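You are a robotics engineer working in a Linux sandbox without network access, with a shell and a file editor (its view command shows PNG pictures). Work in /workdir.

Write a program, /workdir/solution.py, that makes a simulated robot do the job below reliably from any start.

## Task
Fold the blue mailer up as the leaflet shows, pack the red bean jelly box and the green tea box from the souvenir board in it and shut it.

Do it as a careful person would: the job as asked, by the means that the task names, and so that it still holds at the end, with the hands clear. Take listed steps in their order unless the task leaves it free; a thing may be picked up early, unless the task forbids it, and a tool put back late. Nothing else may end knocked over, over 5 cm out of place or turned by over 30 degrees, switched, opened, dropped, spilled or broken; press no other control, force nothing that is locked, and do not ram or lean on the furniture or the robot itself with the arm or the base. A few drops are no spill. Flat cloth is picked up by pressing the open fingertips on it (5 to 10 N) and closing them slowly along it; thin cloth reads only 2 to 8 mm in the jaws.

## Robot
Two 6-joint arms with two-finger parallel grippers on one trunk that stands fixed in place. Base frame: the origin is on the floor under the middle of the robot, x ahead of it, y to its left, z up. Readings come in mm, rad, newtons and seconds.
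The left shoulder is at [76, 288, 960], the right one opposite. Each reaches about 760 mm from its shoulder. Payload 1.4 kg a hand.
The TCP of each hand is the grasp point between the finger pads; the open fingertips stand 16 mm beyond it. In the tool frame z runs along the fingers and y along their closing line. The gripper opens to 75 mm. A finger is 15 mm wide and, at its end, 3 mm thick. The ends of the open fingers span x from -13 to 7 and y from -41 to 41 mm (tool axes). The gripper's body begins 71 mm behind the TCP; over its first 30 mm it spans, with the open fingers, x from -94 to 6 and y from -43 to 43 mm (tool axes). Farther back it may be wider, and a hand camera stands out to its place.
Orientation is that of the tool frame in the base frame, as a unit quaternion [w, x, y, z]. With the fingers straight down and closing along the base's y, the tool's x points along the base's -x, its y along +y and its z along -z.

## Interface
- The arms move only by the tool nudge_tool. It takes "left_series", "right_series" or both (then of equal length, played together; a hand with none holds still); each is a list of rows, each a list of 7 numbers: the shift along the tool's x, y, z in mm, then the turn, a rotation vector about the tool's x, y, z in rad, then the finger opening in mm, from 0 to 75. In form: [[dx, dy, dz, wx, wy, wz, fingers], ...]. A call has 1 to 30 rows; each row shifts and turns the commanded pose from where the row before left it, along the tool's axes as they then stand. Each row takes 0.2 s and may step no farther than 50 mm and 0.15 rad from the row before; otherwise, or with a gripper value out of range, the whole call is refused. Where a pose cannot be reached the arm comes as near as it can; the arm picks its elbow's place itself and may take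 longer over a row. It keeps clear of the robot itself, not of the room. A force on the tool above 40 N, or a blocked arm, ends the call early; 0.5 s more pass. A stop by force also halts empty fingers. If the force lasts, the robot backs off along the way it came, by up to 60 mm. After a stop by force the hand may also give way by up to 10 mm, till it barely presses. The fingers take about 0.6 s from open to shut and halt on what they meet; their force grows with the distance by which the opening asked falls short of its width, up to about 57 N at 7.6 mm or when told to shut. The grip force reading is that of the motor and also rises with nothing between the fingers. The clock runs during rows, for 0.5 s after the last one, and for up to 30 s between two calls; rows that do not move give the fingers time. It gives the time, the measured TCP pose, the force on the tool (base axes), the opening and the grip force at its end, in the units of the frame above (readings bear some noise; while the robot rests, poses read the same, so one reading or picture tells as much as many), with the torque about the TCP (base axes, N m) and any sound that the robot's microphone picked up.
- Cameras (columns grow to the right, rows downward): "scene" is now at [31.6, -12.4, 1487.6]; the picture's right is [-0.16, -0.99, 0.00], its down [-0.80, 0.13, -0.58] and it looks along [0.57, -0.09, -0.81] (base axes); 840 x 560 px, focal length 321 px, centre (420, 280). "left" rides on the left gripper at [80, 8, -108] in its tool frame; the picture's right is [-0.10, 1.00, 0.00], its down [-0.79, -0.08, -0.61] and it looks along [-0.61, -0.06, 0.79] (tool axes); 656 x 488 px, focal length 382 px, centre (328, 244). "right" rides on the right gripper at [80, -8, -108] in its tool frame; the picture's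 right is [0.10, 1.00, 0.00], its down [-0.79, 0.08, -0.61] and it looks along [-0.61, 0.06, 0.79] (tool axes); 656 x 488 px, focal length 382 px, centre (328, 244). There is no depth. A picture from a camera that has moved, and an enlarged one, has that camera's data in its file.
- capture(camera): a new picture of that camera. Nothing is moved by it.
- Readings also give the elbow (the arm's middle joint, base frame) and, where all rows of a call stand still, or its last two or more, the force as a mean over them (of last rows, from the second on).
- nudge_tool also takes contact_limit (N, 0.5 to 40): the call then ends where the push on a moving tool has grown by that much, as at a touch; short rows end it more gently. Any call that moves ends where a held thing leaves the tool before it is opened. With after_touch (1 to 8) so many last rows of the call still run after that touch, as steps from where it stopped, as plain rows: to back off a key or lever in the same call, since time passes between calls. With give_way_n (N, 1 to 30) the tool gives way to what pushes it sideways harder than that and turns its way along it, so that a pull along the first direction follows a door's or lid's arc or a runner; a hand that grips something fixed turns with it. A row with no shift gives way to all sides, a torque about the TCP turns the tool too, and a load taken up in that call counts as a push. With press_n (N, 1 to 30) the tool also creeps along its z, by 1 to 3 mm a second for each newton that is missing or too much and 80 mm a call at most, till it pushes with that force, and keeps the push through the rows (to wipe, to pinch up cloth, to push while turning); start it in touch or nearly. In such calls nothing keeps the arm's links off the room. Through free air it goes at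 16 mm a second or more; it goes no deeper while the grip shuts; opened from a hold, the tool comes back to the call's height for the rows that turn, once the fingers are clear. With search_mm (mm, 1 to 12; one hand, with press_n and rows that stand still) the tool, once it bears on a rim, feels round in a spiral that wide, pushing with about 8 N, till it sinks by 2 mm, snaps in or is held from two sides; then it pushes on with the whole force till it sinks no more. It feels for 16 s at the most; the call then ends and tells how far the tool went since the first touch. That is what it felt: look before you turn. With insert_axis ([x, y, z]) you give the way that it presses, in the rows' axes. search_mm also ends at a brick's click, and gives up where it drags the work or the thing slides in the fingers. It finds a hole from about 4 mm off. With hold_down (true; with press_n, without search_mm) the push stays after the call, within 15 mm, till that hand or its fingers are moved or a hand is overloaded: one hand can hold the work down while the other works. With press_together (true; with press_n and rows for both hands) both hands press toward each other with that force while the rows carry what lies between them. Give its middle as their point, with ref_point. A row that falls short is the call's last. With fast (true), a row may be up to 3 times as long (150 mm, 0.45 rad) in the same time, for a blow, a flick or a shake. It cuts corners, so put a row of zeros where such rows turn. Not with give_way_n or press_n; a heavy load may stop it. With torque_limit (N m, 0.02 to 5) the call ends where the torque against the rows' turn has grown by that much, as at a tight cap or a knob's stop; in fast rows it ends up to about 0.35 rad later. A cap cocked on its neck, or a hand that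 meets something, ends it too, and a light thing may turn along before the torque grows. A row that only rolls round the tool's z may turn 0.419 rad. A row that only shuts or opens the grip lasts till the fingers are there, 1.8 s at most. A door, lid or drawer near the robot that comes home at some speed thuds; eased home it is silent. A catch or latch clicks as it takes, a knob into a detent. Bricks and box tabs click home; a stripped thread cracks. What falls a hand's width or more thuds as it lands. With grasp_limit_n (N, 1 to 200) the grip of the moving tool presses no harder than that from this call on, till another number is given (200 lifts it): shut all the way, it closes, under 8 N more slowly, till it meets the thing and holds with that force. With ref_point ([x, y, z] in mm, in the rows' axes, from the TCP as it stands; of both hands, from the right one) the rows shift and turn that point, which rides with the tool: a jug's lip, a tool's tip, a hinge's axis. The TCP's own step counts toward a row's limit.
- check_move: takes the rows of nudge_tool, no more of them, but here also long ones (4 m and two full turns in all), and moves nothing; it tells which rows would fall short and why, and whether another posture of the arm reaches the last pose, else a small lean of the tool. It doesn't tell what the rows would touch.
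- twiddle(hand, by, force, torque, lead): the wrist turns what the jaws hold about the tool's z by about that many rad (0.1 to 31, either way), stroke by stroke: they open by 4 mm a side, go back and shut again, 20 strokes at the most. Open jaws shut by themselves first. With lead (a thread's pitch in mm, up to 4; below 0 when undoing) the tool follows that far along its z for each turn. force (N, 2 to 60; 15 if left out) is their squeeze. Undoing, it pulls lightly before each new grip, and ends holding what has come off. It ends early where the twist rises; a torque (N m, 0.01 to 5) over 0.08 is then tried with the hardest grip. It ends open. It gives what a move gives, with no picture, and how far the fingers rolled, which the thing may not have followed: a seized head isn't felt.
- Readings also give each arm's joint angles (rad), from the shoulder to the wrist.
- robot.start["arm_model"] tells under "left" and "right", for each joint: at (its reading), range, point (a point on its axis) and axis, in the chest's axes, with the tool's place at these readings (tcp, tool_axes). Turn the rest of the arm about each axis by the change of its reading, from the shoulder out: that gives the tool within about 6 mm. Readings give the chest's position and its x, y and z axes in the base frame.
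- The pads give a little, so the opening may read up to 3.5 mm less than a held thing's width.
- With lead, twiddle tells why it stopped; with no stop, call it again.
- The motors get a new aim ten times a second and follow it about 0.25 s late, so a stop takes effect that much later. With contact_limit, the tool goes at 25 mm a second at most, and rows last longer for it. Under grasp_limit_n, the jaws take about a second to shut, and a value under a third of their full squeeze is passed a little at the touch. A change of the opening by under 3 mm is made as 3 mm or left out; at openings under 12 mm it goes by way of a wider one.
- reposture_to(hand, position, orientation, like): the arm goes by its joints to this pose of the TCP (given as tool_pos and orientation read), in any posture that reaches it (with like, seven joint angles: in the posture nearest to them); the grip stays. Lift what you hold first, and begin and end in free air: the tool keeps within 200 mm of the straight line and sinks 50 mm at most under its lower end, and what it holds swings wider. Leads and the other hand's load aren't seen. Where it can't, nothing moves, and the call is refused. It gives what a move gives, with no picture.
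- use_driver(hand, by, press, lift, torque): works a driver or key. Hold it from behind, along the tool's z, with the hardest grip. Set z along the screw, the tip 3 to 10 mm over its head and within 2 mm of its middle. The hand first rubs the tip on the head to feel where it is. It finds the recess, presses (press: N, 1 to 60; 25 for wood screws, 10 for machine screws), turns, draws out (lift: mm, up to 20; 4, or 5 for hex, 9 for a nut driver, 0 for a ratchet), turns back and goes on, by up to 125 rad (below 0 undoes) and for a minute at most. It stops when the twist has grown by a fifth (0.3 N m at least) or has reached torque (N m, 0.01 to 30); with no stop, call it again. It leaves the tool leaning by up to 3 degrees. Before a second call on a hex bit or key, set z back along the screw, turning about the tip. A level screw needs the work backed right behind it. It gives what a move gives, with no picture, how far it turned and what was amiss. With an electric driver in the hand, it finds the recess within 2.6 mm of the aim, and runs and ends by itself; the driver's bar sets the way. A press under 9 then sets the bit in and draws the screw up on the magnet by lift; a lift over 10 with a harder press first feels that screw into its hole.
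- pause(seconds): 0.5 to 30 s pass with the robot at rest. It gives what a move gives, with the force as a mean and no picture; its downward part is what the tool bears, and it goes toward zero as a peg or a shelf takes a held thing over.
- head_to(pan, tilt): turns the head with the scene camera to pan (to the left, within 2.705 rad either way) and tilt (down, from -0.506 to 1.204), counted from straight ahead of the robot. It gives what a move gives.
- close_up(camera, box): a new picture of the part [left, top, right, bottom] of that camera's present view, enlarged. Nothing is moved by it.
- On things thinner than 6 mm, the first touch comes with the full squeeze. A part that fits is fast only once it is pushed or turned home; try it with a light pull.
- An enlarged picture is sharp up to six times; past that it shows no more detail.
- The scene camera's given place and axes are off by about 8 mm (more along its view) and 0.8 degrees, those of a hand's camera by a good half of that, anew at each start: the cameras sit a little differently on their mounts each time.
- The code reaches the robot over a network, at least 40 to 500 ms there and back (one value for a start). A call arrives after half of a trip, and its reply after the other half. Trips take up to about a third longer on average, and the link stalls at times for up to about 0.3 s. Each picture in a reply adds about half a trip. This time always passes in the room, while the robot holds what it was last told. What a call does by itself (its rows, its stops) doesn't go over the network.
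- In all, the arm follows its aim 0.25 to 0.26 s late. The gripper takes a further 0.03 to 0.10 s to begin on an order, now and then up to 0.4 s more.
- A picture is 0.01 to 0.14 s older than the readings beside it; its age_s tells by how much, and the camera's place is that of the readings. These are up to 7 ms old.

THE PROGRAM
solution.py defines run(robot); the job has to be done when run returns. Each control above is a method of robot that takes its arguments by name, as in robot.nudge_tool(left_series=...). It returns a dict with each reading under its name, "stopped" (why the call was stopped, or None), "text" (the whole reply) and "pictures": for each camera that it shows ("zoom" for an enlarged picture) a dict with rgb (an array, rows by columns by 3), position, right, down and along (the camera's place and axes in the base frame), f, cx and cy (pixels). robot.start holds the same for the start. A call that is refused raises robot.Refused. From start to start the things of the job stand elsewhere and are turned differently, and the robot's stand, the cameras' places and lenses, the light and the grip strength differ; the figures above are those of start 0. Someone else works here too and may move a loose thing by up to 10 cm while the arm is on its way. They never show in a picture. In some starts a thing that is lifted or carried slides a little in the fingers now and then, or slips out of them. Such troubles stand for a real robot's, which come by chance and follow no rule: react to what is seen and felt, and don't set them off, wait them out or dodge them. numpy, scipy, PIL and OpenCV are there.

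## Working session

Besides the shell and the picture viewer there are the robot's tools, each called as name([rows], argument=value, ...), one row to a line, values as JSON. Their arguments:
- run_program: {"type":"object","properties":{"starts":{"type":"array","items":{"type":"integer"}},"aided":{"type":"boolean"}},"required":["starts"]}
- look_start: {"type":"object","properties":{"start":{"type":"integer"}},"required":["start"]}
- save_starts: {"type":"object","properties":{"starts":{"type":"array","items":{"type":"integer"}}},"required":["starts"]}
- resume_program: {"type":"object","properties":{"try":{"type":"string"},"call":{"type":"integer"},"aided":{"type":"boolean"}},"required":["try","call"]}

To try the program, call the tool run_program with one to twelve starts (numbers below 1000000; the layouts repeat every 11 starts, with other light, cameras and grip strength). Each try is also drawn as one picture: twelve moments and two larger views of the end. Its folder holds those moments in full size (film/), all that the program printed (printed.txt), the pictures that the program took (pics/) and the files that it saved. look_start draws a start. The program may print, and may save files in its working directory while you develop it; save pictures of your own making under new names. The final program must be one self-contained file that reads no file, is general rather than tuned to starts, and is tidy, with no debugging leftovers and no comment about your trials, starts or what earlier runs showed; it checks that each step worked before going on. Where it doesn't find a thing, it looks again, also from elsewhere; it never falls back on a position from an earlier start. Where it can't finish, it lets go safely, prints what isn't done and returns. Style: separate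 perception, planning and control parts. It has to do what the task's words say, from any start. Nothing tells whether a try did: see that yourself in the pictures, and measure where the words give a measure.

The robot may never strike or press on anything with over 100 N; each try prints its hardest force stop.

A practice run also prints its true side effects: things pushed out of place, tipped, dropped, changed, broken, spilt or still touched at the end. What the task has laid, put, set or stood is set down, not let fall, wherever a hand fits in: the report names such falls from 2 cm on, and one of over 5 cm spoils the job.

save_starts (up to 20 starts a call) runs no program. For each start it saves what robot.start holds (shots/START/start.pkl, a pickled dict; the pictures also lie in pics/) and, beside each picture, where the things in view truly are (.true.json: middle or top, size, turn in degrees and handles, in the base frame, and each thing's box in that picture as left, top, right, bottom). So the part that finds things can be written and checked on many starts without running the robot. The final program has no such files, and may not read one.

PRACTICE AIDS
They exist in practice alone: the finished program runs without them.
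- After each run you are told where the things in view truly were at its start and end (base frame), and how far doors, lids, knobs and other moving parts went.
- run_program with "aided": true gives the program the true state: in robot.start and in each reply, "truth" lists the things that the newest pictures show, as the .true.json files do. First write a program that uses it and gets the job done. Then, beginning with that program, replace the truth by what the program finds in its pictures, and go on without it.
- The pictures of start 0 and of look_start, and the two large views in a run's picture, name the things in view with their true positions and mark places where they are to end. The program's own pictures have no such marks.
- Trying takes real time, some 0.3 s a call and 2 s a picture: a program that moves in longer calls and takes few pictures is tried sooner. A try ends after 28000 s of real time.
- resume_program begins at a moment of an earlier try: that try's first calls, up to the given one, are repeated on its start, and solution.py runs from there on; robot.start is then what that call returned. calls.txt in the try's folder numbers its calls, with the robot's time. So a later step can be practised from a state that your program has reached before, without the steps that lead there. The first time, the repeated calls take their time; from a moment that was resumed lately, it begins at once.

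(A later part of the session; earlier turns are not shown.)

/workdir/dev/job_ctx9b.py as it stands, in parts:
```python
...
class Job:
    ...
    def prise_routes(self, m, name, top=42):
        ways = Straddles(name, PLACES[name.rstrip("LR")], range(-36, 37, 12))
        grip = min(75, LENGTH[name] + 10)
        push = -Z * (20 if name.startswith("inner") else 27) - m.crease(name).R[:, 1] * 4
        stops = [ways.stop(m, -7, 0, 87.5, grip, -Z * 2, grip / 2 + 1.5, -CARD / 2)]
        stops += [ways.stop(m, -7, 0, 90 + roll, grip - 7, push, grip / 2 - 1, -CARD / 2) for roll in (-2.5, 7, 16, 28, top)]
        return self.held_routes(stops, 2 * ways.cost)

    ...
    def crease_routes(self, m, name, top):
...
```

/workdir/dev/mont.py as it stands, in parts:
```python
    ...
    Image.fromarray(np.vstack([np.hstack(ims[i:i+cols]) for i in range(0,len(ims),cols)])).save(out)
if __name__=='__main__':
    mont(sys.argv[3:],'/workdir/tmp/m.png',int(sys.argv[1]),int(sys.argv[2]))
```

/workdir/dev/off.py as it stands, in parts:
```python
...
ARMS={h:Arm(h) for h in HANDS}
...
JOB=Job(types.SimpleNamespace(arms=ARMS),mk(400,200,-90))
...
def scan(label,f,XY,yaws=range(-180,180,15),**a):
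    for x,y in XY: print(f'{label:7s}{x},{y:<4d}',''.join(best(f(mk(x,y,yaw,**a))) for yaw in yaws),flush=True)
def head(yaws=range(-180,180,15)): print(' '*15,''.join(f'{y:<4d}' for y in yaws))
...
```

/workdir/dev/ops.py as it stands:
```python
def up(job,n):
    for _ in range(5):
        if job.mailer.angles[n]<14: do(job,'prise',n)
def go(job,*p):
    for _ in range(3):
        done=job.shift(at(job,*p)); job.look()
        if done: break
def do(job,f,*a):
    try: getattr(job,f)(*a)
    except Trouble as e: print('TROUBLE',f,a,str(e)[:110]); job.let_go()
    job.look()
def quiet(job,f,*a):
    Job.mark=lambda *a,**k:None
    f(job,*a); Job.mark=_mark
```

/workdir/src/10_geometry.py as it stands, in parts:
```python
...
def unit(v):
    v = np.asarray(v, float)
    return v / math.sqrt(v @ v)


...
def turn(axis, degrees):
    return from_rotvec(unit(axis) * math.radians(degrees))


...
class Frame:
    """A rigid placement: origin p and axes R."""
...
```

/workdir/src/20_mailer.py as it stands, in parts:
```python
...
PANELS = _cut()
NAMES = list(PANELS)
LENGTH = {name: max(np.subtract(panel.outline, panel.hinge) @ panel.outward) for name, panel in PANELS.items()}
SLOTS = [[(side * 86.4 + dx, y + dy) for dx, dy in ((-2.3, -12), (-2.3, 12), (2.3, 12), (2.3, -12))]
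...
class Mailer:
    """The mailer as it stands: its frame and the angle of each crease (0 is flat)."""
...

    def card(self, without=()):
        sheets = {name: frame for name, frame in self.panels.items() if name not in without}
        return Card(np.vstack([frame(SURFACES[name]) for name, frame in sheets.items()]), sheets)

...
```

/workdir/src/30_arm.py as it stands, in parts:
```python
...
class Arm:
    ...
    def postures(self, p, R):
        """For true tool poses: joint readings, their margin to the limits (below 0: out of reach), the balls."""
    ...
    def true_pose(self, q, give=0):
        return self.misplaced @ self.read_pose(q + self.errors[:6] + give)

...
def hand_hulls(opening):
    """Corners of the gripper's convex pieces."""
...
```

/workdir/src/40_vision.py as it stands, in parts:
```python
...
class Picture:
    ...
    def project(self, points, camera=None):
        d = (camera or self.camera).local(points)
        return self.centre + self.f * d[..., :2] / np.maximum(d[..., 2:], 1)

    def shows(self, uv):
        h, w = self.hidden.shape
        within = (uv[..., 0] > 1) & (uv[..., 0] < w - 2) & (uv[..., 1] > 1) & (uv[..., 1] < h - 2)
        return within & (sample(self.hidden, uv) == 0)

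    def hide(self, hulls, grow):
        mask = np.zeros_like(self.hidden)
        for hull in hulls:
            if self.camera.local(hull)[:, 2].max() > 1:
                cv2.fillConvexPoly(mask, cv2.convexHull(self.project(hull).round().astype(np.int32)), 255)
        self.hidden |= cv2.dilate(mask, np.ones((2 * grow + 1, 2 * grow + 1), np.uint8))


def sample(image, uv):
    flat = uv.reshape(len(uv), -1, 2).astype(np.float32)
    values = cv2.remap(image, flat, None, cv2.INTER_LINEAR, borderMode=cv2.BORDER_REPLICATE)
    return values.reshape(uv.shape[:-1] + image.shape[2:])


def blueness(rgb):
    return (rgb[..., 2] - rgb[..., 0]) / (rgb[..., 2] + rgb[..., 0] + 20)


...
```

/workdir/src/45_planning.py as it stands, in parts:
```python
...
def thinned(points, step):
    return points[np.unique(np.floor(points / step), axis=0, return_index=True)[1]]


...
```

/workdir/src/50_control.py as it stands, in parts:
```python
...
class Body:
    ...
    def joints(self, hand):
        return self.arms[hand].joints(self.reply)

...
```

```bash
cd /workdir && cat dev/off.py dev/mock.py; cat tmp/s1.py; head -c 5000 tmp/maps.txt; nproc; free -g; ls dev/e3*.py; cat dev/e30.py
```

```text
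import glob,time,pickle
for f in sorted(glob.glob('/workdir/src/[1-9]*.py')): exec(compile(open(f).read(),f,'exec'))
np.set_printoptions(precision=1, suppress=True, linewidth=200)
ARMS={h:Arm(h) for h in HANDS}
def desc(r,m):
    if not np.isfinite(r.cost): return f"{r.hand[0]} inf@{len(r.aims)}"
    def one(a):
        z=-a.pose.R[:,2]@m.frame.R; x=a.pose.R[:,0]@m.frame.R
        return f"{math.degrees(math.acos(min(1,z[2]))):.0f}@{math.degrees(math.atan2(z[1],z[0])):.0f}/{math.degrees(math.atan2(x[1],x[0])):.0f}"
    o=[one(a) for a in r.aims]
    return f"{r.hand[0]} {r.cost:.1f} "+' '.join(x if i==0 or x!=o[i-1] else '.' for i,x in enumerate(o))
import types
def mk(x,y,yaw,z=742,**a): return Mailer(Frame([x,y,z],turn(Z,yaw)),a)
JOB=Job(types.SimpleNamespace(arms=ARMS),mk(400,200,-90))
LAY=[(442,122,-74),(415,178,-67),(422,282,-55),(460,40,-128),(455,-51,-117),(441,222,-67),(471,228,52),(492,359,-77),(451,256,-89),(380,290,-90),(426,267,-61)]
def best(rs):
    r=min(rs,key=lambda r:r.cost,default=Route(math.inf,'x',[])); return f"{r.hand[0]}{r.cost:<3.0f}" if np.isfinite(r.cost) else ' .  '
def scan(label,f,XY,yaws=range(-180,180,15),**a):
    for x,y in XY: print(f'{label:7s}{x},{y:<4d}',''.join(best(f(mk(x,y,yaw,**a))) for yaw in yaws),flush=True)
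def head(yaws=range(-180,180,15)): print(' '*15,''.join(f'{y:<4d}' for y in yaws))
def why(f,hand):
    calls=[]; o=Room.held_route
    def spy(s,arm,stops,cost,solid=NOTHING):
        if arm.hand==hand: calls.append((stops,solid,WAYS[-1]))
        return o(s,arm,stops,cost,solid)
    Room.held_route=spy; f(); Room.held_route=o; arm=ARMS[hand]; far=Card(np.array([[5000.,0,0]]),{}); low=Room(-1000); bare=Room(JOB.room.table)
    for stops,solid,w in calls:
        T=[]
        for s in stops:
            p=s.point-(s.axes@s.at[...,None])[...,0]; q,mg,_=arm.postures(p,s.axes)
            a=np.minimum(low.strain(arm,p,s.axes,s.grip,far,NOTHING)[1],99); b=np.minimum(bare.strain(arm,p,s.axes,s.grip,far,NOTHING)[1],99); c=np.minimum(low.strain(arm,p,s.axes,s.grip,s.card,NOTHING)[1],99)
            T.append([np.where(mg>.06,0,np.argmin(np.minimum(q-arm.LOW,arm.HIGH-q),1)+1),a+100*np.maximum(0,-mg),b-a,c-a])
        T=np.array(T); k=np.argmin(T[:,1:].sum((0,1)))
        print(f'  along {w.along[k]} lean {w.lean[k]} flip {w.flip[k]}:',' '.join(f'{i}:'+(f'J{t[0]:.0f}' if t[0] else ''.join(f'{n}{v:.0f}' for n,v in zip('atc',t[1:]) if v>.9)) for i,t in enumerate(T[:,:,k]) if t.sum()>.9))
WAYS=[]; _si=Straddles.__init__
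def _s(s,*a): _si(s,*a); WAYS[:]=[s]
Straddles.__init__=_s
W=dict(wingL=96,wingR=96,tuck=95); E=dict(fearL=96,fearR=96,bearL=96,bearR=96)

def whyp(stop,hand,n=5):
    arm=ARMS[hand]; far=Card(np.array([[5000.,0,0]]),{}); low=Room(-1000); bare=Room(JOB.room.table); s=stop
    p=s.point-(s.axes@s.at[...,None])[...,0]; q,mg,_=arm.postures(p,s.axes)
    a=low.strain(arm,p,s.axes,s.grip,far,NOTHING,0,99)[1]; b=bare.strain(arm,p,s.axes,s.grip,far,NOTHING,0,99)[1]-a; c=low.strain(arm,p,s.axes,s.grip,s.card,NOTHING,0,99)[1]-a
    tot=np.nan_to_num(a+b+c,nan=1e9)
    for k in np.argsort(tot)[:n]:
        z=-s.axes[k][:,2]; print(f'  tilt {math.degrees(math.acos(min(1,z[2]))):.0f} az {math.degrees(math.atan2(z[1],z[0])):.0f} xz {s.axes[k][2,0]:.2f} arm {a[k]:.1f} table {b[k]:.1f} card {c[k]:.1f}')
# kinematic dry run: python dev/mock.py dev/eN.py start...
import sys,os,time,glob,json,pickle,traceback
ARGS=sys.argv[1:]
for f in sorted(glob.glob('/workdir/src/[1-9]*.py'))+['/workdir/dev/dbg.py','/workdir/dev/calx.py','/workdir/dev/ops.py',os.path.abspath(ARGS[0])]: exec(compile(open(f).read(),f,'exec'))
os.chdir('/workdir/tmp'); Body.note=_note
class Mock:
    class Refused(Exception): pass
    def __init__(s,n):
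        s.start={k:v for k,v in pickle.load(open(f'/workdir/shots/{n}/start.pkl','rb')).items() if k!='pictures'}; s.r=dict(s.start); s.arms={h:Arm(h) for h in HANDS}; s.t=0; s.n=0
        for t in json.load(open(f'/workdir/shots/{n}/pics/000_scene.true.json'))['things']: TRUTH[t['name'].replace('blue mailer ','')]=t
    def nudge_tool(s,**k):
        s.n+=1; s.t+=0.7+0.2*max(len(k.get(h+'_series',[])) for h in HANDS); s.r=dict(s.r,stopped=None)
        for h,a in s.arms.items():
            P=a.read_pose(a.joints(s.r))
            for r in k.get(h+'_series',[]):
                assert np.linalg.norm(r[:3])<=50 and np.linalg.norm(r[3:6])<=.15 and 0<=r[6]<=75,r
                P=P@Frame(r[:3],from_rotvec(r[3:6])); q,m,_=a.postures(P.p[None],P.R[None]); q=q[0]; z=a.side
                if m[0]<-0.02: print('  MOCK command beyond limit',h,s.n,m,q)
                s.r[h+'_joint angles']=[-z*q[0],q[1],0,q[2],q[3],z*q[4]+math.pi/2,-z*q[5]]; s.r[h+'_grip_width']=max(r[6],2)
        return s.r
    def head_to(s,**k): return s.r
    def pause(s,seconds): s.t+=seconds; return s.r
def begin(robot):
    job=Job(Body(robot),Mailer(true_M())); job.room.things=truth_things(); job.clear(); return job
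_resume=resume
def resume(robot,run,tag):
    job=_resume(robot,run,tag); job.body.robot=robot; robot.r=dict(job.body.reply)
    for d in job.body.drives.values(): d.anchor(robot.r)
    return job
_mark=Job.mark=lambda s,*a,**k:None; Job.look=lambda s:s.clear(); checkpoint=lambda *a:None; snap=cap=lambda *a,**k:None
Body.clicked=property(lambda s:True,lambda s,v:None); Body.miss=lambda s,h:np.zeros(3)
_ch=cheapest
def cheapest(routes,what):
    r=_ch(routes,what); print(f'[{what}: {r.hand[0]}{r.cost:.0f}]',end=' '); return r
for n in ARGS[1:]:
    r=Mock(int(n)); t=time.time(); print('start',n,end=' ')
    try: run(r); print('ok',end=' ')
    except Exception as e: print('EXC',repr(e)[:200],[(f.name,f.lineno) for f in traceback.extract_tb(e.__traceback__)][1:])
    print(f'{r.n} calls {r.t:.0f}s cpu {time.time()-t:.0f}')
import sys
exec(open('/workdir/dev/off.py').read())
B=dict(front=90,back=90,fearL=90,fearR=90,bearL=90,bearR=90,outerL=90,outerR=90,topL=83,topR=83,innerL=97,innerR=97,tuck=4)
yaws=range(-150,31,15); XY=[(380,200),(400,100),(440,240)]
head(yaws); t=time.time()
if sys.argv[1]=='a':
    scan('wingL',lambda m:JOB.wing_routes(m,'wingL'),XY,yaws,**B)
    scan('wingR',lambda m:JOB.wing_routes(m,'wingR'),XY,yaws,**B)
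else:
    scan('tuck',JOB.tuck_routes,XY,yaws,**B,wingL=96,wingR=96)
print(time.time()-t)
bearL
                -130-120-110-100-90 -80 -70 -60 -50 
       360,0     .   .  l5  l1  l1  l1  l2  l2  l13 
       360,100   .   .  l7  l3  l1  l1  l2  l2  l6  
       360,180   .   .  l11 l4  l1  l1  l1  l2  l5  
       360,240   .   .   .  l6  l3  l1  l1  l1  l4  
       360,300   .   .   .  l17 l6  l3  l2  l2  l3  
       410,0     .   .   .  l5  l1  l1  l1  l1  l2  
       410,100   .   .   .  l7  l1  l1  l1  l1  l2  
       410,180   .   .   .  l11 l3  l1  l1  l1  l2  
       410,240   .   .   .   .  l8  l3  l1  l1  l2  
       410,300   .   .   .   .  l24 l6  l2  l3   .  
       460,0     .   .   .  l15 l4  l1  l1  l1  l1  
       460,100   .   .   .   .  l6  l2  l1  l1  l1  
       460,180   .   .   .   .  l21 l3  l1  l1  l1  
       460,240   .   .   .   .   .  l6  l2  l3   .  
       460,300   .   .   .   .   .   .  l10  .   .  
bearR
                -130-120-110-100-90 -80 -70 -60 -50 
       360,0    r14 r4  r2  r1  r1  r1  r5   .   .  
       360,100   .  r4  r1  r1  r1  r1  r14  .   .  
       360,180   .  r8  r2  r1  r1  r1   .   .   .  
       360,240   .  r8  r2  r2  r1  r2   .   .   .  
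       360,300  r8  r12 r3  r2  r2   .   .   .   .  
       410,0    r1  r1  r1  r1  r1  r3  r13  .   .  
       410,100  r1  r1  r1  r1  r1  r6   .   .   .  
       410,180  r2  r2  r1  r1  r2  r11  .   .   .  
       410,240  r2  r2  r2  r1  r12  .   .   .   .  
       410,300  r5  r2  r2  r2   .   .   .   .   .  
       460,0    r1  r1  r1  r1  r5   .   .   .   .  
       460,100  r1  r1  r1  r1   .   .   .   .   .  
       460,180  r1  r1  r1  r1   .   .   .   .   .  
       460,240  r2  r2  r1  r1   .   .   .   .   .  
       460,300  r4  r2  r2   .   .   .   .   .   .  
raiseL
                -130-120-110-100-90 -80 -70 -60 -50 
       360,0    l4  l3  l3  l2  l2  l4   .   .   .  
       360,100  l5  l3  l5  l4  l2   .   .   .   .  
       360,180   .  l4  l5  l4  l4   .  l20  .   .  
       360,240   .  l6  l5  l4   .   .   .   .   .  
       360,300   .   .  l18 l5   .   .   .   .   .  
       410,0    l4  l3  l2  l2  l2  l3  l14  .   .  
       410,100  l5  l3  l4  l3  l2  l3  l14  .   .  
       410,180   .  l4  l5  l3  l3  l3   .   .   .  
       410,240   .  l5  l5  l4  l5  l4   .   .   .  
       410,300   .  l30 l24 l21 l21 l23  .   .   .  
       460,0    l4  l2  l4  l2  l2  l2  l2  l3  l26 
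       460,100   .  l2  l3  l3  l3  l2  l2  l3  l26 
       460,180   .  l3  l4  l3  l3  l3  l2  l4   .  
       460,240   .  l15 l5  l4  l5  l4  l19  .   .  
       460,300   .   .   .   .   .   .   .   .   .  
raiseR
                -130-120-110-100-90 -80 -70 -60 -50 
       360,0     .   .   .  r4  r2  r2  r4  r3  r3  
       360,100   .   .   .  r4  r2  r2  r3  r3  r3  
       360,180   .   .   .  r3  r1  r2  r3  r2  r3  
       360,240   .   .   .  r3  r1  r2  r3  r2  r3  
       360,300   .   .   .  r3  r2  r2  r2  r2  r3  
       410,0     .   .  r14 r3  r2  r2  r3  r3  r4  
       410,100   .   .  r13 r3  r2  r2  r3  r3  r3  
       410,180   .   .  r14 r3  r1  r2  r3  r3  r3  
       410,240   .   .  r8  r3  r1  r2  r3  r2  r3  
       410,300   .  r5  r4  r2  r1  r2  r2  r2  r3  
       460,0     .  r3  r2  r3  r2  r2  r3  r2  r5  
       460,100   .  r15 r2  r2  r2  r2  r3  r2  r4  
       460,180   .  r3  r4  r2  r1  r2  r3  r2  r4  
       460,240  r19 r3  r2  r2  r1  r2  r3  r2  r4  
       460,300  r14 r3  r2  r2  r1  r2  r3  r2  r5  
rollL
                -130-120-110-100-90 -80 -70 -60 -50 
       360,0     .   .  l11  .  l4  l10  .   .   .  
       360,100   .   .  l7  l21 l5  l12  .   .   .  
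       360,180   .   .   .  l11 l5  l12  .   .   .  
       360,240   .   .   .  l6  l5  l12  .   .   .  
       360,300   .   .  l18 l54 l14 l12  .   .   .  
       410,0     .   .  l5  l5  l4  l4  l4   .   .  
       410,100   .   .  l5  l5  l5  l4  l4  l16  .  
       410,180   .   .  l5  l7  l5  l5  l4  l14  .  
       410,240   .  l16 l44 l5  l7  l5  l5  l14  .  
       410,300   .  l65 l54 l44 l5  l7  l5   .   .  
       460,0    l10 l5  l5  l5  l4  l4  l4   .   .  
       460,100  l7  l5  l5  l5  l5  l5  l4  l4  l30 
       460,180  l28  .  l5  l6  l5  l5  l5  l4   .  
       460,240   .  l9  l23 l5  l5  l5  l5   .   .  
       460,300   .   .  l9   .  l5  l5  l47  .   .  
rollR
                -130-120-110-100-90 -80 -70 -60 -50 
       360,0     .   .   .  r10 r4   .  r11  .   .  
       360,100   .   .   .  r12 r5  r61  .   .   .  
       360,180   .   .   .   .   .  r5   .   .   .  
       360,240   .   .   .   .   .  r36 r9  r73  .  
       360,300   .   .   .   .   .   .   .  r49  .  
       410,0     .   .  r4  r4  r4  r5  r5   .   .  
       410,100   .   .   .  r8  r4  r4  r5   .  r18 
       410,180   .   .   .   .  r43 r5  r5   .   .  
       410,240   .   .   .   .   .  r18 r6  r6  r12 
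       410,300   .   .   .   .   .   .   .  r32  .  
       460,0     .   .  r4  r4  r4  r5  r5  r5  r11 
       460,100   .   .   .  r8  r4  r5  r5  r5  r6  
       460,180   .   .   .   .  r2
               total        used        free      shared  buff/cache   available
Mem:               3           0           3           0           0           3
Swap:              0           0           0
dev/e3.py
dev/e30.py
dev/e31.py
dev/e32.py
dev/e33.py
dev/e34.py
dev/e35.py
def run(robot):
    job=resume(robot,'070','h')
    do(job,'roll_side',1); checkpoint(job,'h')
    assert job.mailer.angles['outerR']>80
    do(job,'fold_wing','wingL'); do(job,'fold_wing','wingR'); checkpoint(job,'w')
```

View /workdir/start0/pics/000_scene.png

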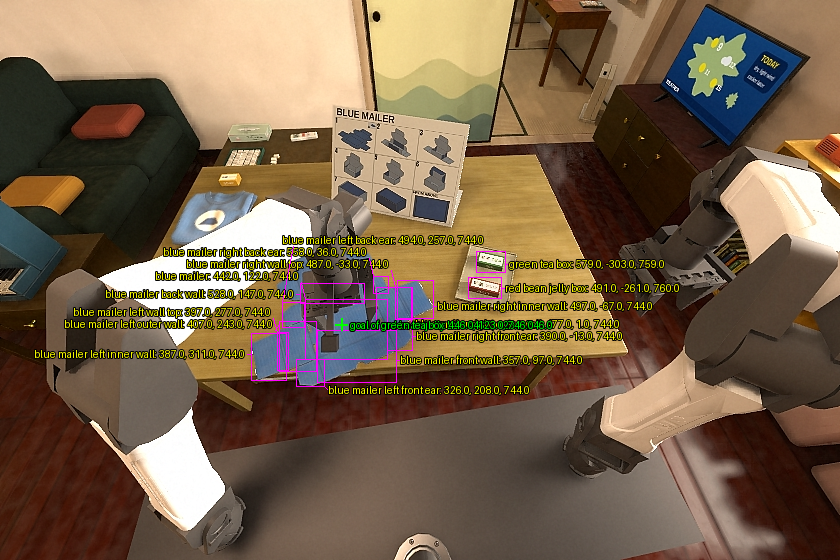

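```bash
cd /workdir && cat > tmp/p1.py <<'E'
exec(open('/workdir/dev/off.py').read())
import json
def load(n):
    s=pickle.load(open(f'/workdir/shots/{n}/start.pkl','rb')); T={t['name']:t for t in json.load(open(f'/workdir/shots/{n}/pics/000_scene.true.json'))['things']}
    return s,T
if __name__=='__main__':
  out=[]
  for n in [0,1,2,3,4,5,6,7,8,9,10,13]:
    s,T=load(n); p=Picture(s['pictures']['scene'])
    for h,a in ARMS.items():
        q=a.joints(s); P=a.true_pose(q); B=a.postures(P.p[None],P.R[None])[2][0]
        cube=np.array([unit(v) for v in np.mgrid[-1:2,-1:2,-1:2].reshape(3,-1).T if v.any()])
        p.hide([b+cube*55 for b in B]+[a.foot+cube*90]+[P(x) for x in hand_hulls(75)],6)
    g=np.mgrid[1000:100:-3,800:-700:-3].transpose(1,2,0); g=np.dstack([g,np.full(g.shape[:2],742)])
    uv=p.project(g); im=sample(p.rgb,uv); im[~p.shows(uv)]*=[0.5,1,0.5]
    im=im.astype(np.uint8).copy(); cv2.putText(im,str(n),(5,20),0,0.7,(255,255,255),2); cv2.rectangle(im,((800-260)//3,(1000-460)//3),((800-100)//3,(1000-360)//3),(255,0,0))
    out.append(im)
  cv2.imwrite('tmp/m.png',np.vstack([np.hstack(out[i:i+3]) for i in range(0,12,3)])[...,::-1])
  print([k for k in T if 'mailer' not in k])
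E
python tmp/p1.py
```

```text
['red bean jelly box', 'green tea box']
```

View /workdir/tmp/m.png

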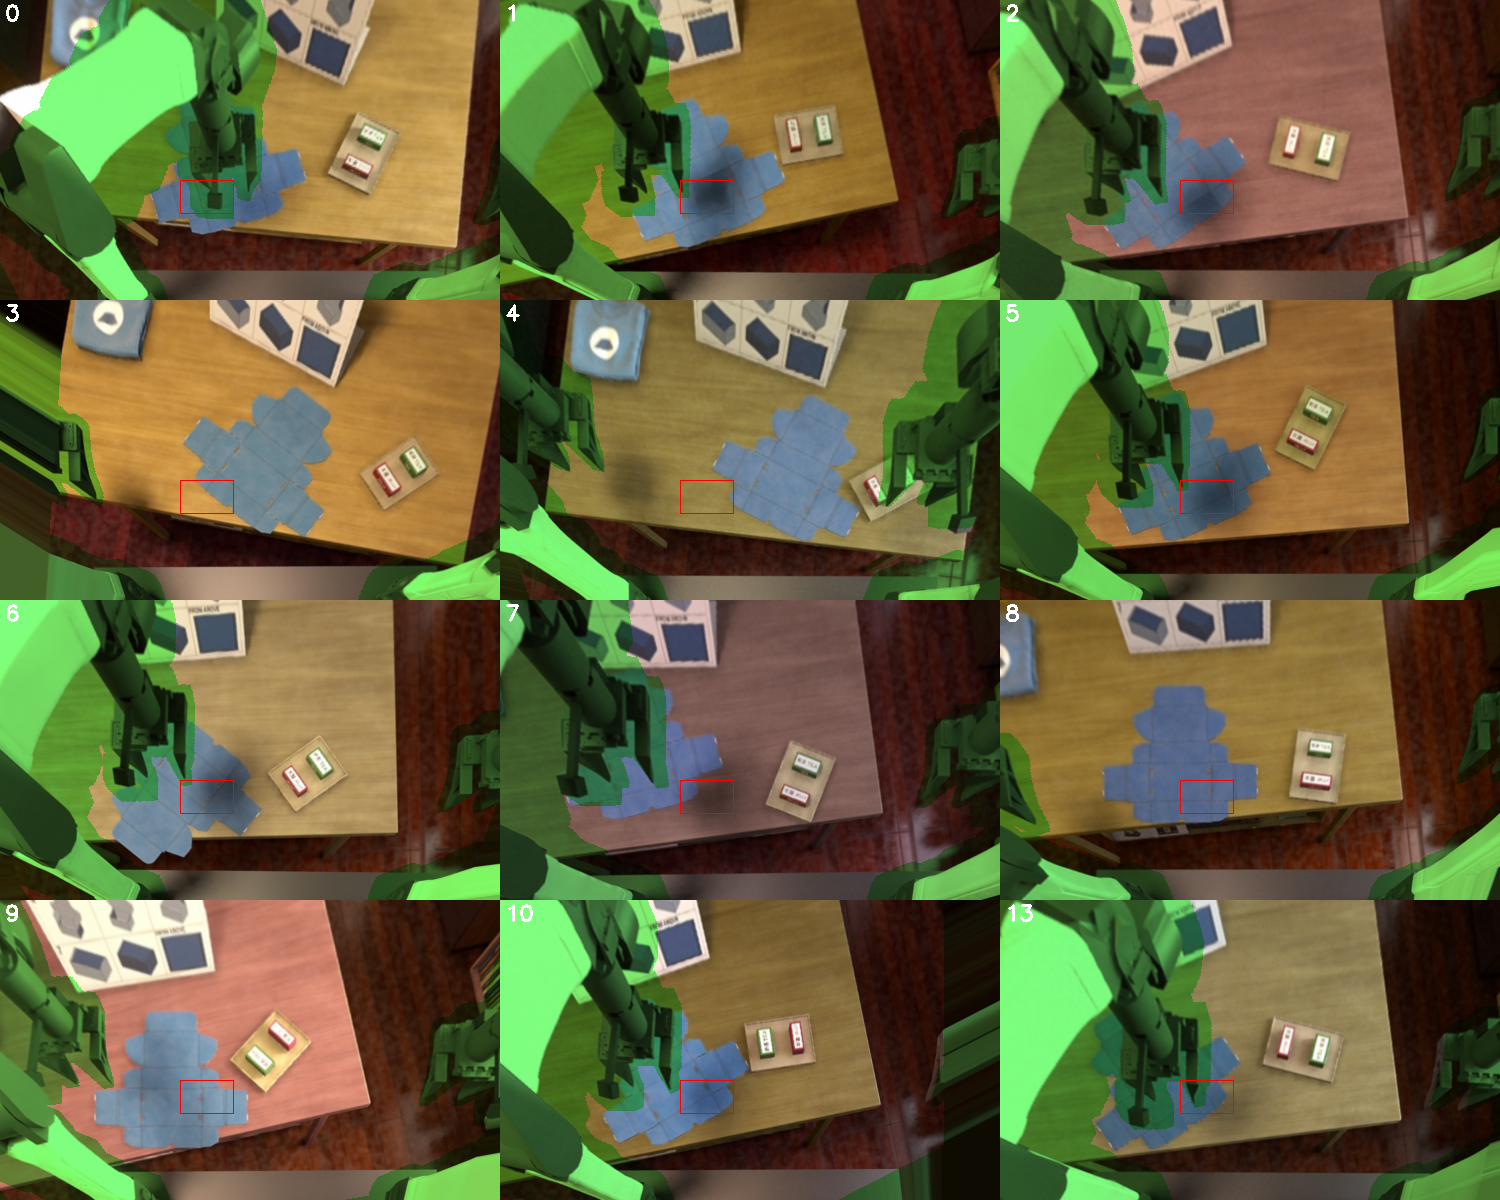

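```bash
cd /workdir && python - <<'E'
import re
last={}
for r in ('069','075','079'):
    print('==',r)
    for l in open(f'runs/{r}_start10/printed.txt'):
        if l.startswith('LOOK'):
            d={k:int(v) for k,v in re.findall(r'(\w+)=(-?\d+)',l)}
            print(' '.join(f'{k}={d.get(k,0)}' for k in sorted(set(d)|set(last)) if abs(d.get(k,0)-last.get(k,0))>1)); last=d
        elif l.startswith(('CK','TROUB')): print(l.strip())
E
cat > tmp/s2.py <<'E'
import sys
exec(open('/workdir/dev/off.py').read())
B=dict(front=90,back=90,fearL=90,fearR=90,bearL=90,bearR=90,outerL=90,outerR=90,topL=83,topR=83,innerL=97,innerR=97)
yaws=range(-100,-19,10); XY=[(380,100),(380,200),(420,100),(420,200),(460,150)]
head(yaws); t=time.time()
if sys.argv[1]=='a': scan('bend',JOB.bend_routes,XY,yaws,**B,wingL=98,wingR=98,tuck=4)
else: scan('tuck',JOB.tuck_routes,XY,yaws,**B,wingL=98,wingR=98,tuck=67,lid=3)
print(time.time()-t)
E
export OMP_NUM_THREADS=1; python tmp/s2.py a > tmp/a.txt & python tmp/s2.py b > tmp/b.txt; wait; cat tmp/a.txt tmp/b.txt
```

```text
== 069
x=426 y=267 yaw=-61
front=10 x=428
front=24 x=430
front=26 x=397 y=219 yaw=-26
tuck=21
CK a 51
back=65 tuck=5 x=398 y=221
back=62 front=76 x=412 y=252 yaw=-21
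back=90 bearL=-20 bearR=-20 lid=2 y=254
CK b 120
back=83 bearR=0 lid=0 x=374 y=233 yaw=-90
back=79 bearL=87 y=237
back=75 bearR=87
fearL=91 front=73 y=240
bearR=0 fearR=89
CK d 247
back=77 front=78 outerL=50 y=242
CK r 282
back=91 x=381 y=244
CK e 302
CK k1-1 318
CK k10-1 339
back=88 bearL=0 bearR=87 front=88 innerL=98 outerL=90 topL=81 x=377 yaw=-88
CK g 352
== 075
fearL=0 outerR=50 x=374
bearR=0 innerL=90 innerR=99 outerR=0 topL=90 topR=80 x=376 y=244
fearR=0 innerR=0 topR=0 x=384 y=130 yaw=-70
x=388 y=136 yaw=-66

CK p 483
wingL=100
x=391 y=138
CK w 559
back=91 lid=55 tuck=16 x=393 y=141
CK u 622
tuck=10
== 079
lid=3 tuck=67 y=137
lid=64 tuck=104
CK u 633
fearL=90 lid=91 tuck=88

                -100-90 -80 -70 -60 -50 -40 -30 -20 
bend   380,100  l1  l1  l1  l1  l1  l1  l1  l1  l3  
bend   380,200  l2  l2  l0  l0  l0  l0  l0  l0  l0  
bend   420,100  l2  l1  l1  l1  l1  l1  l1  l1  l2  
bend   420,200  l3  l2  l1  l1  l0  l0  l0  l0  l0  
bend   460,150   .  l2  l1  l1  l1  l1  l1  l1  l1  
40.61873745918274
                -100-90 -80 -70 -60 -50 -40 -30 -20 
tuck   380,100  r5  l4  l3  l2  l2  l2  l0  l1  l1  
tuck   380,200   .  l5  l3  l3  l2  l2  l2  l0  l0  
tuck   420,100  r10 l6  l5  l3  l2  l2  l2  l0  l1  
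tuck   420,200   .   .  l4  l3  l3  l2  l2  l1  l0  
tuck   460,150   .   .  l6  l5  l3  l2  l2  l2  l1  
26.768028020858765
```

```bash
cd /workdir && cat > src/42_scene.py <<'E'
class TopView:
    """A picture laid out flat at the table's height; rows run along x and columns along y."""

    LOW, HIGH, STEP = np.array([100, -900]), np.array([1000, 900]), 3

    def __init__(self, picture, height):
        grid = np.mgrid[self.LOW[0]:self.HIGH[0]:self.STEP, self.LOW[1]:self.HIGH[1]:self.STEP].transpose(1, 2, 0)
        self.points = np.dstack([grid, np.full(grid.shape[:2], height)])
        uv = picture.project(self.points)
        self.rgb, self.seen = sample(picture.rgb, uv), picture.shows(uv)

    def covered(self, outlines):
        mask = np.zeros(self.seen.shape, np.uint8)
        for outline in outlines:
            cv2.fillPoly(mask, [((outline[:, :2] - self.LOW)[:, ::-1] / self.STEP).round().astype(np.int32)], 1)
        return mask > 0


def grown(mask, by):
    """A mask widened by so many pixels, or narrowed if that is below 0."""
    disc = cv2.getStructuringElement(cv2.MORPH_ELLIPSE, (2 * abs(by) + 1, 2 * abs(by) + 1))
    return (cv2.dilate if by > 0 else cv2.erode)(mask.astype(np.uint8), disc) > 0


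def spot_blank(picture, height):
    """About where the flat blank lies, or None."""
    view = TopView(picture, height)
    blue = (np.clip((blueness(view.rgb) - 0.03) / 0.05, -1, 1) * view.seen).astype(np.float32)
    blue = cv2.copyMakeBorder(cv2.resize(blue, None, fx=0.5, fy=0.5, interpolation=cv2.INTER_AREA), 55, 55, 55, 55, cv2.BORDER_CONSTANT)
    best, frame = 0.35, None
    for yaw in range(0, 360, 3):
        shape = view.covered(Mailer(Frame(view.points[110, 110], turn(Z, yaw))).outlines())[:221:2, :221:2]
        template = (2.0 * shape - grown(shape, 5)).astype(np.float32)
        _, score, _, (column, row) = cv2.minMaxLoc(cv2.matchTemplate(blue, template, cv2.TM_CCORR) / np.abs(template).sum())
        if score > best:
            best, frame = score, Frame(view.points[2 * row, 2 * column], turn(Z, yaw))
    return frame


def map_table(picture, blank):
    """The table top's outline, and points on the rims of the things that lie on it beside the blank."""
    view = TopView(picture, blank.frame.p[2])
    shade = np.log(cv2.GaussianBlur(view.rgb, (0, 0), 1) + 10)
    card = grown(view.covered(blank.outlines()), 6)
    unlike = shade - np.median(shade[grown(card, 10) & ~card & view.seen], 0)
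    light = unlike.mean(2)
    slope = np.linalg.norm(np.gradient(shade, axis=(0, 1)), axis=0).max(2)
    bare = (np.abs(unlike - light[..., None]).max(2) < 0.15) & (np.abs(light + 0.1) < 0.55) & (slope < 0.045) & view.seen
    labels = cv2.connectedComponents(grown(bare | card, -3).astype(np.uint8))[1]
    bare &= grown(labels == np.median(labels[card]), 3) & ~card
    outline = cv2.convexHull(view.points[bare, :2].astype(np.float32))[:, 0]
    things = grown(view.covered([outline]) & view.seen, -6) & ~card & (slope > 0.06)
    return outline, thinned(view.points[things], 10)


E
python - <<'E'
import re
p='/workdir/src/20_mailer.py'; s=open(p).read()
s=s.replace('''    def card(self, without=()):''','''    def outlines(self):
        return [frame(OUTLINES[name]) for name, frame in self.panels.items()]

    def card(self, without=()):''')
s=s.replace('''LENGTH = {name''','''OUTLINES = {name: np.c_[panel.outline, np.zeros(len(panel.outline))] for name, panel in PANELS.items()}
LENGTH = {name''')
open(p,'w').write(s)
E
cat > tmp/p2.py <<'E'
__name__='x'; exec(open('tmp/p1.py').read())
cube=np.array([unit(v) for v in np.mgrid[-1:2,-1:2,-1:2].reshape(3,-1).T if v.any()])
out=[]
for n in sorted(int(x.split('/')[1]) for x in glob.glob('shots/*')):
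    s,T=load(n); p=Picture(s['pictures']['scene'])
    for h,a in ARMS.items():
        q=a.joints(s); P=a.true_pose(q); B=a.postures(P.p[None],P.R[None])[2][0]
        p.hide([b+cube*55 for b in B]+[a.foot+cube*90]+[P(x) for x in hand_hulls(75)],6)
    t=time.time(); F=spot_blank(p,740); t=time.time()-t; M=T['blue mailer']
    print(n,None if F is None else np.r_[F.p[:2]-M['centre'][:2],(math.degrees(math.atan2(F.R[1,0],F.R[0,0]))-M['yaw']+180)%360-180].round().astype(int),end='; ')
    if F is None: F=Frame(M['centre'],turn(Z,M['yaw']))
    o,th=map_table(p,Mailer(F)); v=TopView(p,F.p[2]); im=v.rgb.astype(np.uint8).copy()
    px=lambda a:((a[:,:2]-v.LOW)[:,::-1]/3).astype(np.int32)
    cv2.polylines(im,[px(o)],True,(0,255,0),2)
    for u in px(th): cv2.circle(im,tuple(map(int,u)),2,(255,0,0),-1)
    im=cv2.resize(im[::-1,::-1],(400,200),interpolation=cv2.INTER_AREA); cv2.putText(im,str(n),(5,20),0,0.7,(255,255,255),2); out.append(im)
print(t); out.append(out[0]*0)
cv2.imwrite('tmp/m.png',np.vstack([np.hstack(out[i:i+4]) for i in range(0,24,4)])[...,::-1])
E
python tmp/p2.py
```

```text
0 [ 0 -8 -1]; 1 [-3 -4  1]; 2 [ 2 -6 -2]; 3 [12  2 -1]; 4 [-19  -9   0]; 5 [-5 -6  1]; 6 [ 7  0 -1]; 7 [-2  7  2]; 8 [ 3  2 -1]; 9 [-4 -2  0]; 10 [-2  3  1]; 11 [-24  -8  -1]; 12 [-3 -4  1]; 13 None; 14 [ 6 -4 -1]; 15 [-1  3  0]; 16 [-11   6   1]; 17 [13 -7 -1]; 18 [16 -5  2]; 19 [-3  8 -1]; 20 [26 -8  0]; 21 [16  3 -2]; 122 [-9 20  1]; 233 [2 6 1]; 344 [ -6 -10   2]; 455 [-1  9  0]; 566 [ 7 12  1]; 677 [-11  -1   2]; 788 [-20   7   2]; 899 [-15   2  -1]; 1010 [-10  -8   0]; 0.30569005012512207
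```

View /workdir/tmp/m.png

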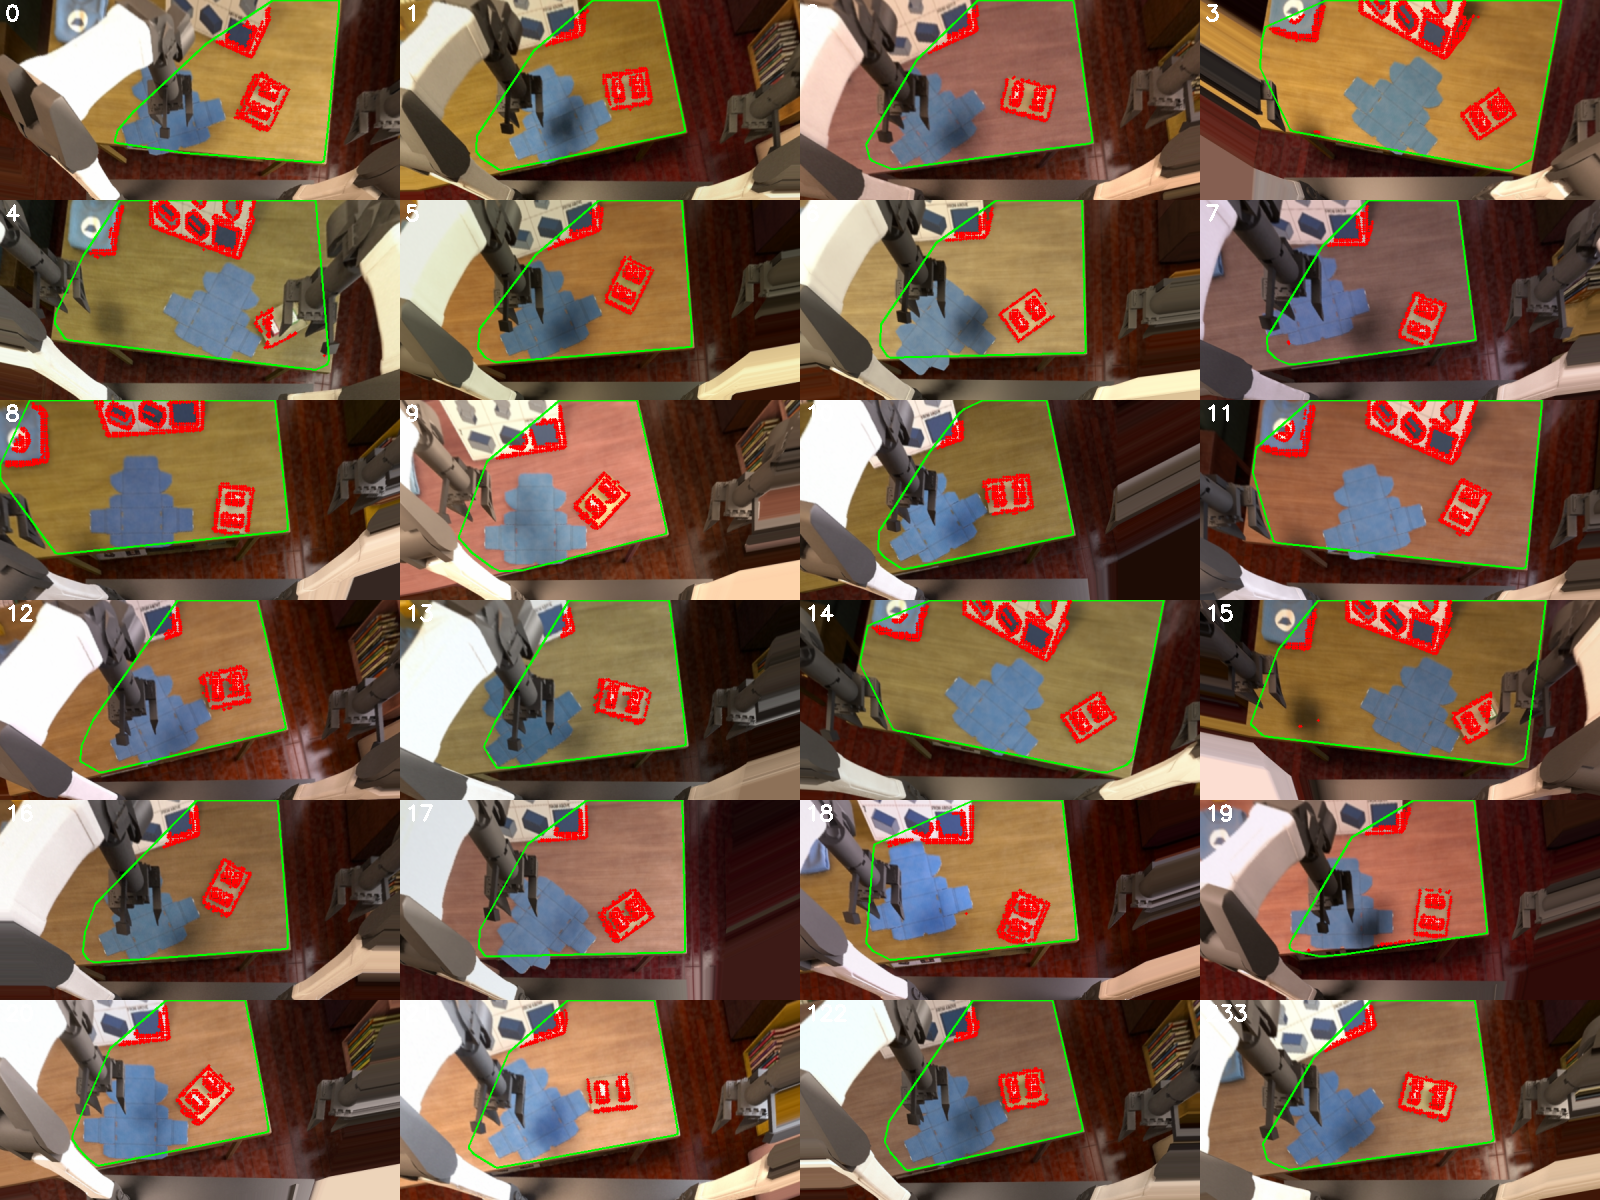

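```bash
cd /workdir && python - <<'E'
p='/workdir/src/42_scene.py'; s=open(p).read()
s=s.replace('''    bare &= grown(labels == np.median(labels[card]), 3) & ~card
''','''    bare = grown(grown(bare, -5) & (labels == np.median(labels[card])), 5) & ~card
''')
s=s.replace('''    things = grown(view.covered([outline]) & view.seen, -6) & ~card & (slope > 0.06)
    return outline, thinned(view.points[things], 10)''','''    rims = grown(view.covered([outline]) & view.seen, -8) & ~card & (slope > 0.055)
    labels = cv2.connectedComponents(grown(rims, 3).astype(np.uint8))[1]
    return outline, thinned(view.points[rims & (np.bincount(labels[rims], minlength=1)[labels] > 150)], 14)''')
open(p,'w').write(s)
E
cat > tmp/s3.py <<'E'
import sys
exec(open('/workdir/dev/off.py').read())
yaws=range(-70,11,10); XY=[(x,y) for x in (400,450,500) for y in (0,100,200,300)]
head(yaws); t=time.time()
if sys.argv[1]=='a':
    scan('ptuck',lambda m:JOB.prise_routes(m,'tuck'),XY,yaws,front=25)
    scan('lift',JOB.lift_routes,XY,yaws,front=25,tuck=21)
else:
    scan('front',lambda m:JOB.crease_routes(m,'front',140),XY,yaws,front=25,back=65)
    scan('back',JOB.back_routes,XY,yaws,front=78,back=62)
print(time.time()-t)
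E
export OMP_NUM_THREADS=1; python tmp/s3.py a > tmp/a.txt & python tmp/s3.py b > tmp/b.txt; wait; paste tmp/a.txt tmp/b.txt; python - <<'E'
import pickle,glob
d=pickle.load(open(sorted(glob.glob('/workdir/runs/075*/look_*.pkl'))[0],'rb'))['pic']; print({k:v for k,v in d.items() if k!='rgb'})
E
```

```text
                -70 -60 -50 -40 -30 -20 -10 0   10  	                -70 -60 -50 -40 -30 -20 -10 0   10  
ptuck  400,0     .  l12 l5  l1  l0  l0  l0  l0  l0  	front  400,0     .  l9  l6  l8  l8  l13 l16  .  r19 
ptuck  400,100   .  l7  l1  l0  l0  l0  l0  l0  l0  	front  400,100  l11 l6  l5  l5  l6  l6  l8  l10 l12 
ptuck  400,200   .  l5  l5  l1  l0  l0  l0  l0  l0  	front  400,200   .  l17 l5  l4  l4  l4  l5  l6  l7  
ptuck  400,300   .   .   .  l5  l1  l0  l0  l0  l0  	front  400,300   .   .   .  l8  l4  l4  l4  l4  l5  
ptuck  450,0     .   .  l12 l5  l1  l0  l0  l0  l0  	front  450,0    l24 l11 l5  l6  l8  l10 l13  .  r9  
ptuck  450,100   .   .  l12 l5  l1  l0  l0  l0  l0  	front  450,100   .   .  l7  l5  l5  l6  l8  l10 l13 
ptuck  450,200   .   .  l17 l5  l1  l0  l0  l0  l0  	front  450,200   .   .  l4  l4  l4  l4  l5  l7  l8  
ptuck  450,300   .   .   .   .  l6  l1  l0  l0  l0  	front  450,300   .   .   .  l8  l4  l4  l4  l4  l5  
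ptuck  500,0     .   .   .  l12 l5  l1  l0  l0  l1  	front  500,0     .  l10 l7  l6  l8  l11 l18  .  r9  
ptuck  500,100   .   .   .  l12 l5  l1  l0  l0  l0  	front  500,100   .   .  l10 l6  l4  l6  l8  l13  .  
ptuck  500,200   .   .   .   .  l6  l2  l0  l0  l0  	front  500,200  l13  .   .  l9  l4  l4  l5  l7  l9  
ptuck  500,300   .   .   .   .   .  l8  l2  l0  l0  	front  500,300  l27 l13  .   .  l14 l4  l4  l4  l6  
lift   400,0     .   .  l9  l6  l5  l5  l6  l7  l13 	back   400,0    l6  l4  l5  l3  l3  l3  l4  l14  .  
lift   400,100   .   .  l9  l6  l6  l4  l4  l5  l7  	back   400,100  l6  l4  l5  l3  l3  l3  l5   .   .  
lift   400,200   .   .   .  l8  l6  l6  l4  l4  l5  	back   400,200   .  l7  l5  l5  l4  l11  .   .   .  
lift   400,300   .   .   .   .   .  l8  l6  l6  l5  	back   400,300   .   .   .  l8  l8   .   .   .   .  
lift   450,0     .   .   .  l9  l6  l6  l7  l10 l11 	back   450,0    l6  l5  l5  l3  l3  l3  l4  l8  l4  
lift   450,100   .   .   .  l8  l6  l6  l4  l5  l6  	back   450,100  l20 l6  l5  l5  l4  l11 l9  l14 l4  
lift   450,200   .   .   .   .  l9  l6  l6  l5  l5  	back   450,200   .  l18 l6  l5  l6   .  l19 l12 l5  
lift   450,300   .   .   .   .   .  l10 l7  l7  l5  	back   450,300   .   .   .  l9  l17  .   .  l26 l7  
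lift   500,0     .   .   .  l10 l8  l7  l8  l10 l16 	back   500,0    l15 l4  l5  l4  l3  l2  l2  l3  l3  
lift   500,100   .   .   .   .  l9  l6  l4  l6  l8  	back   500,100   .  l8  l5  l5  l4  l3  l3  l3  l3  
lift   500,200   .   .   .   .   .  l9  l6  l5  l5  	back   500,200   .   .  l9  l7  l14 l11 l4  l3  l3  
lift   500,300   .   .   .   .   .   .  l11 l7  l5  	back   500,300   .   .   .  l21  .   .  l15 l4  l3  
83.1274299621582	109.08899211883545
{'position': array([  14.8,   38. , 1479.8]), 'right': array([ 0.53 , -0.848,  0.   ]), 'down': array([-0.7363, -0.4602, -0.496 ]), 'along': array([ 0.4206,  0.2629, -0.8683]), 'f': 1032.5, 'cx': 386.7, 'cy': 342.8, 'age_s': 0.108}
```

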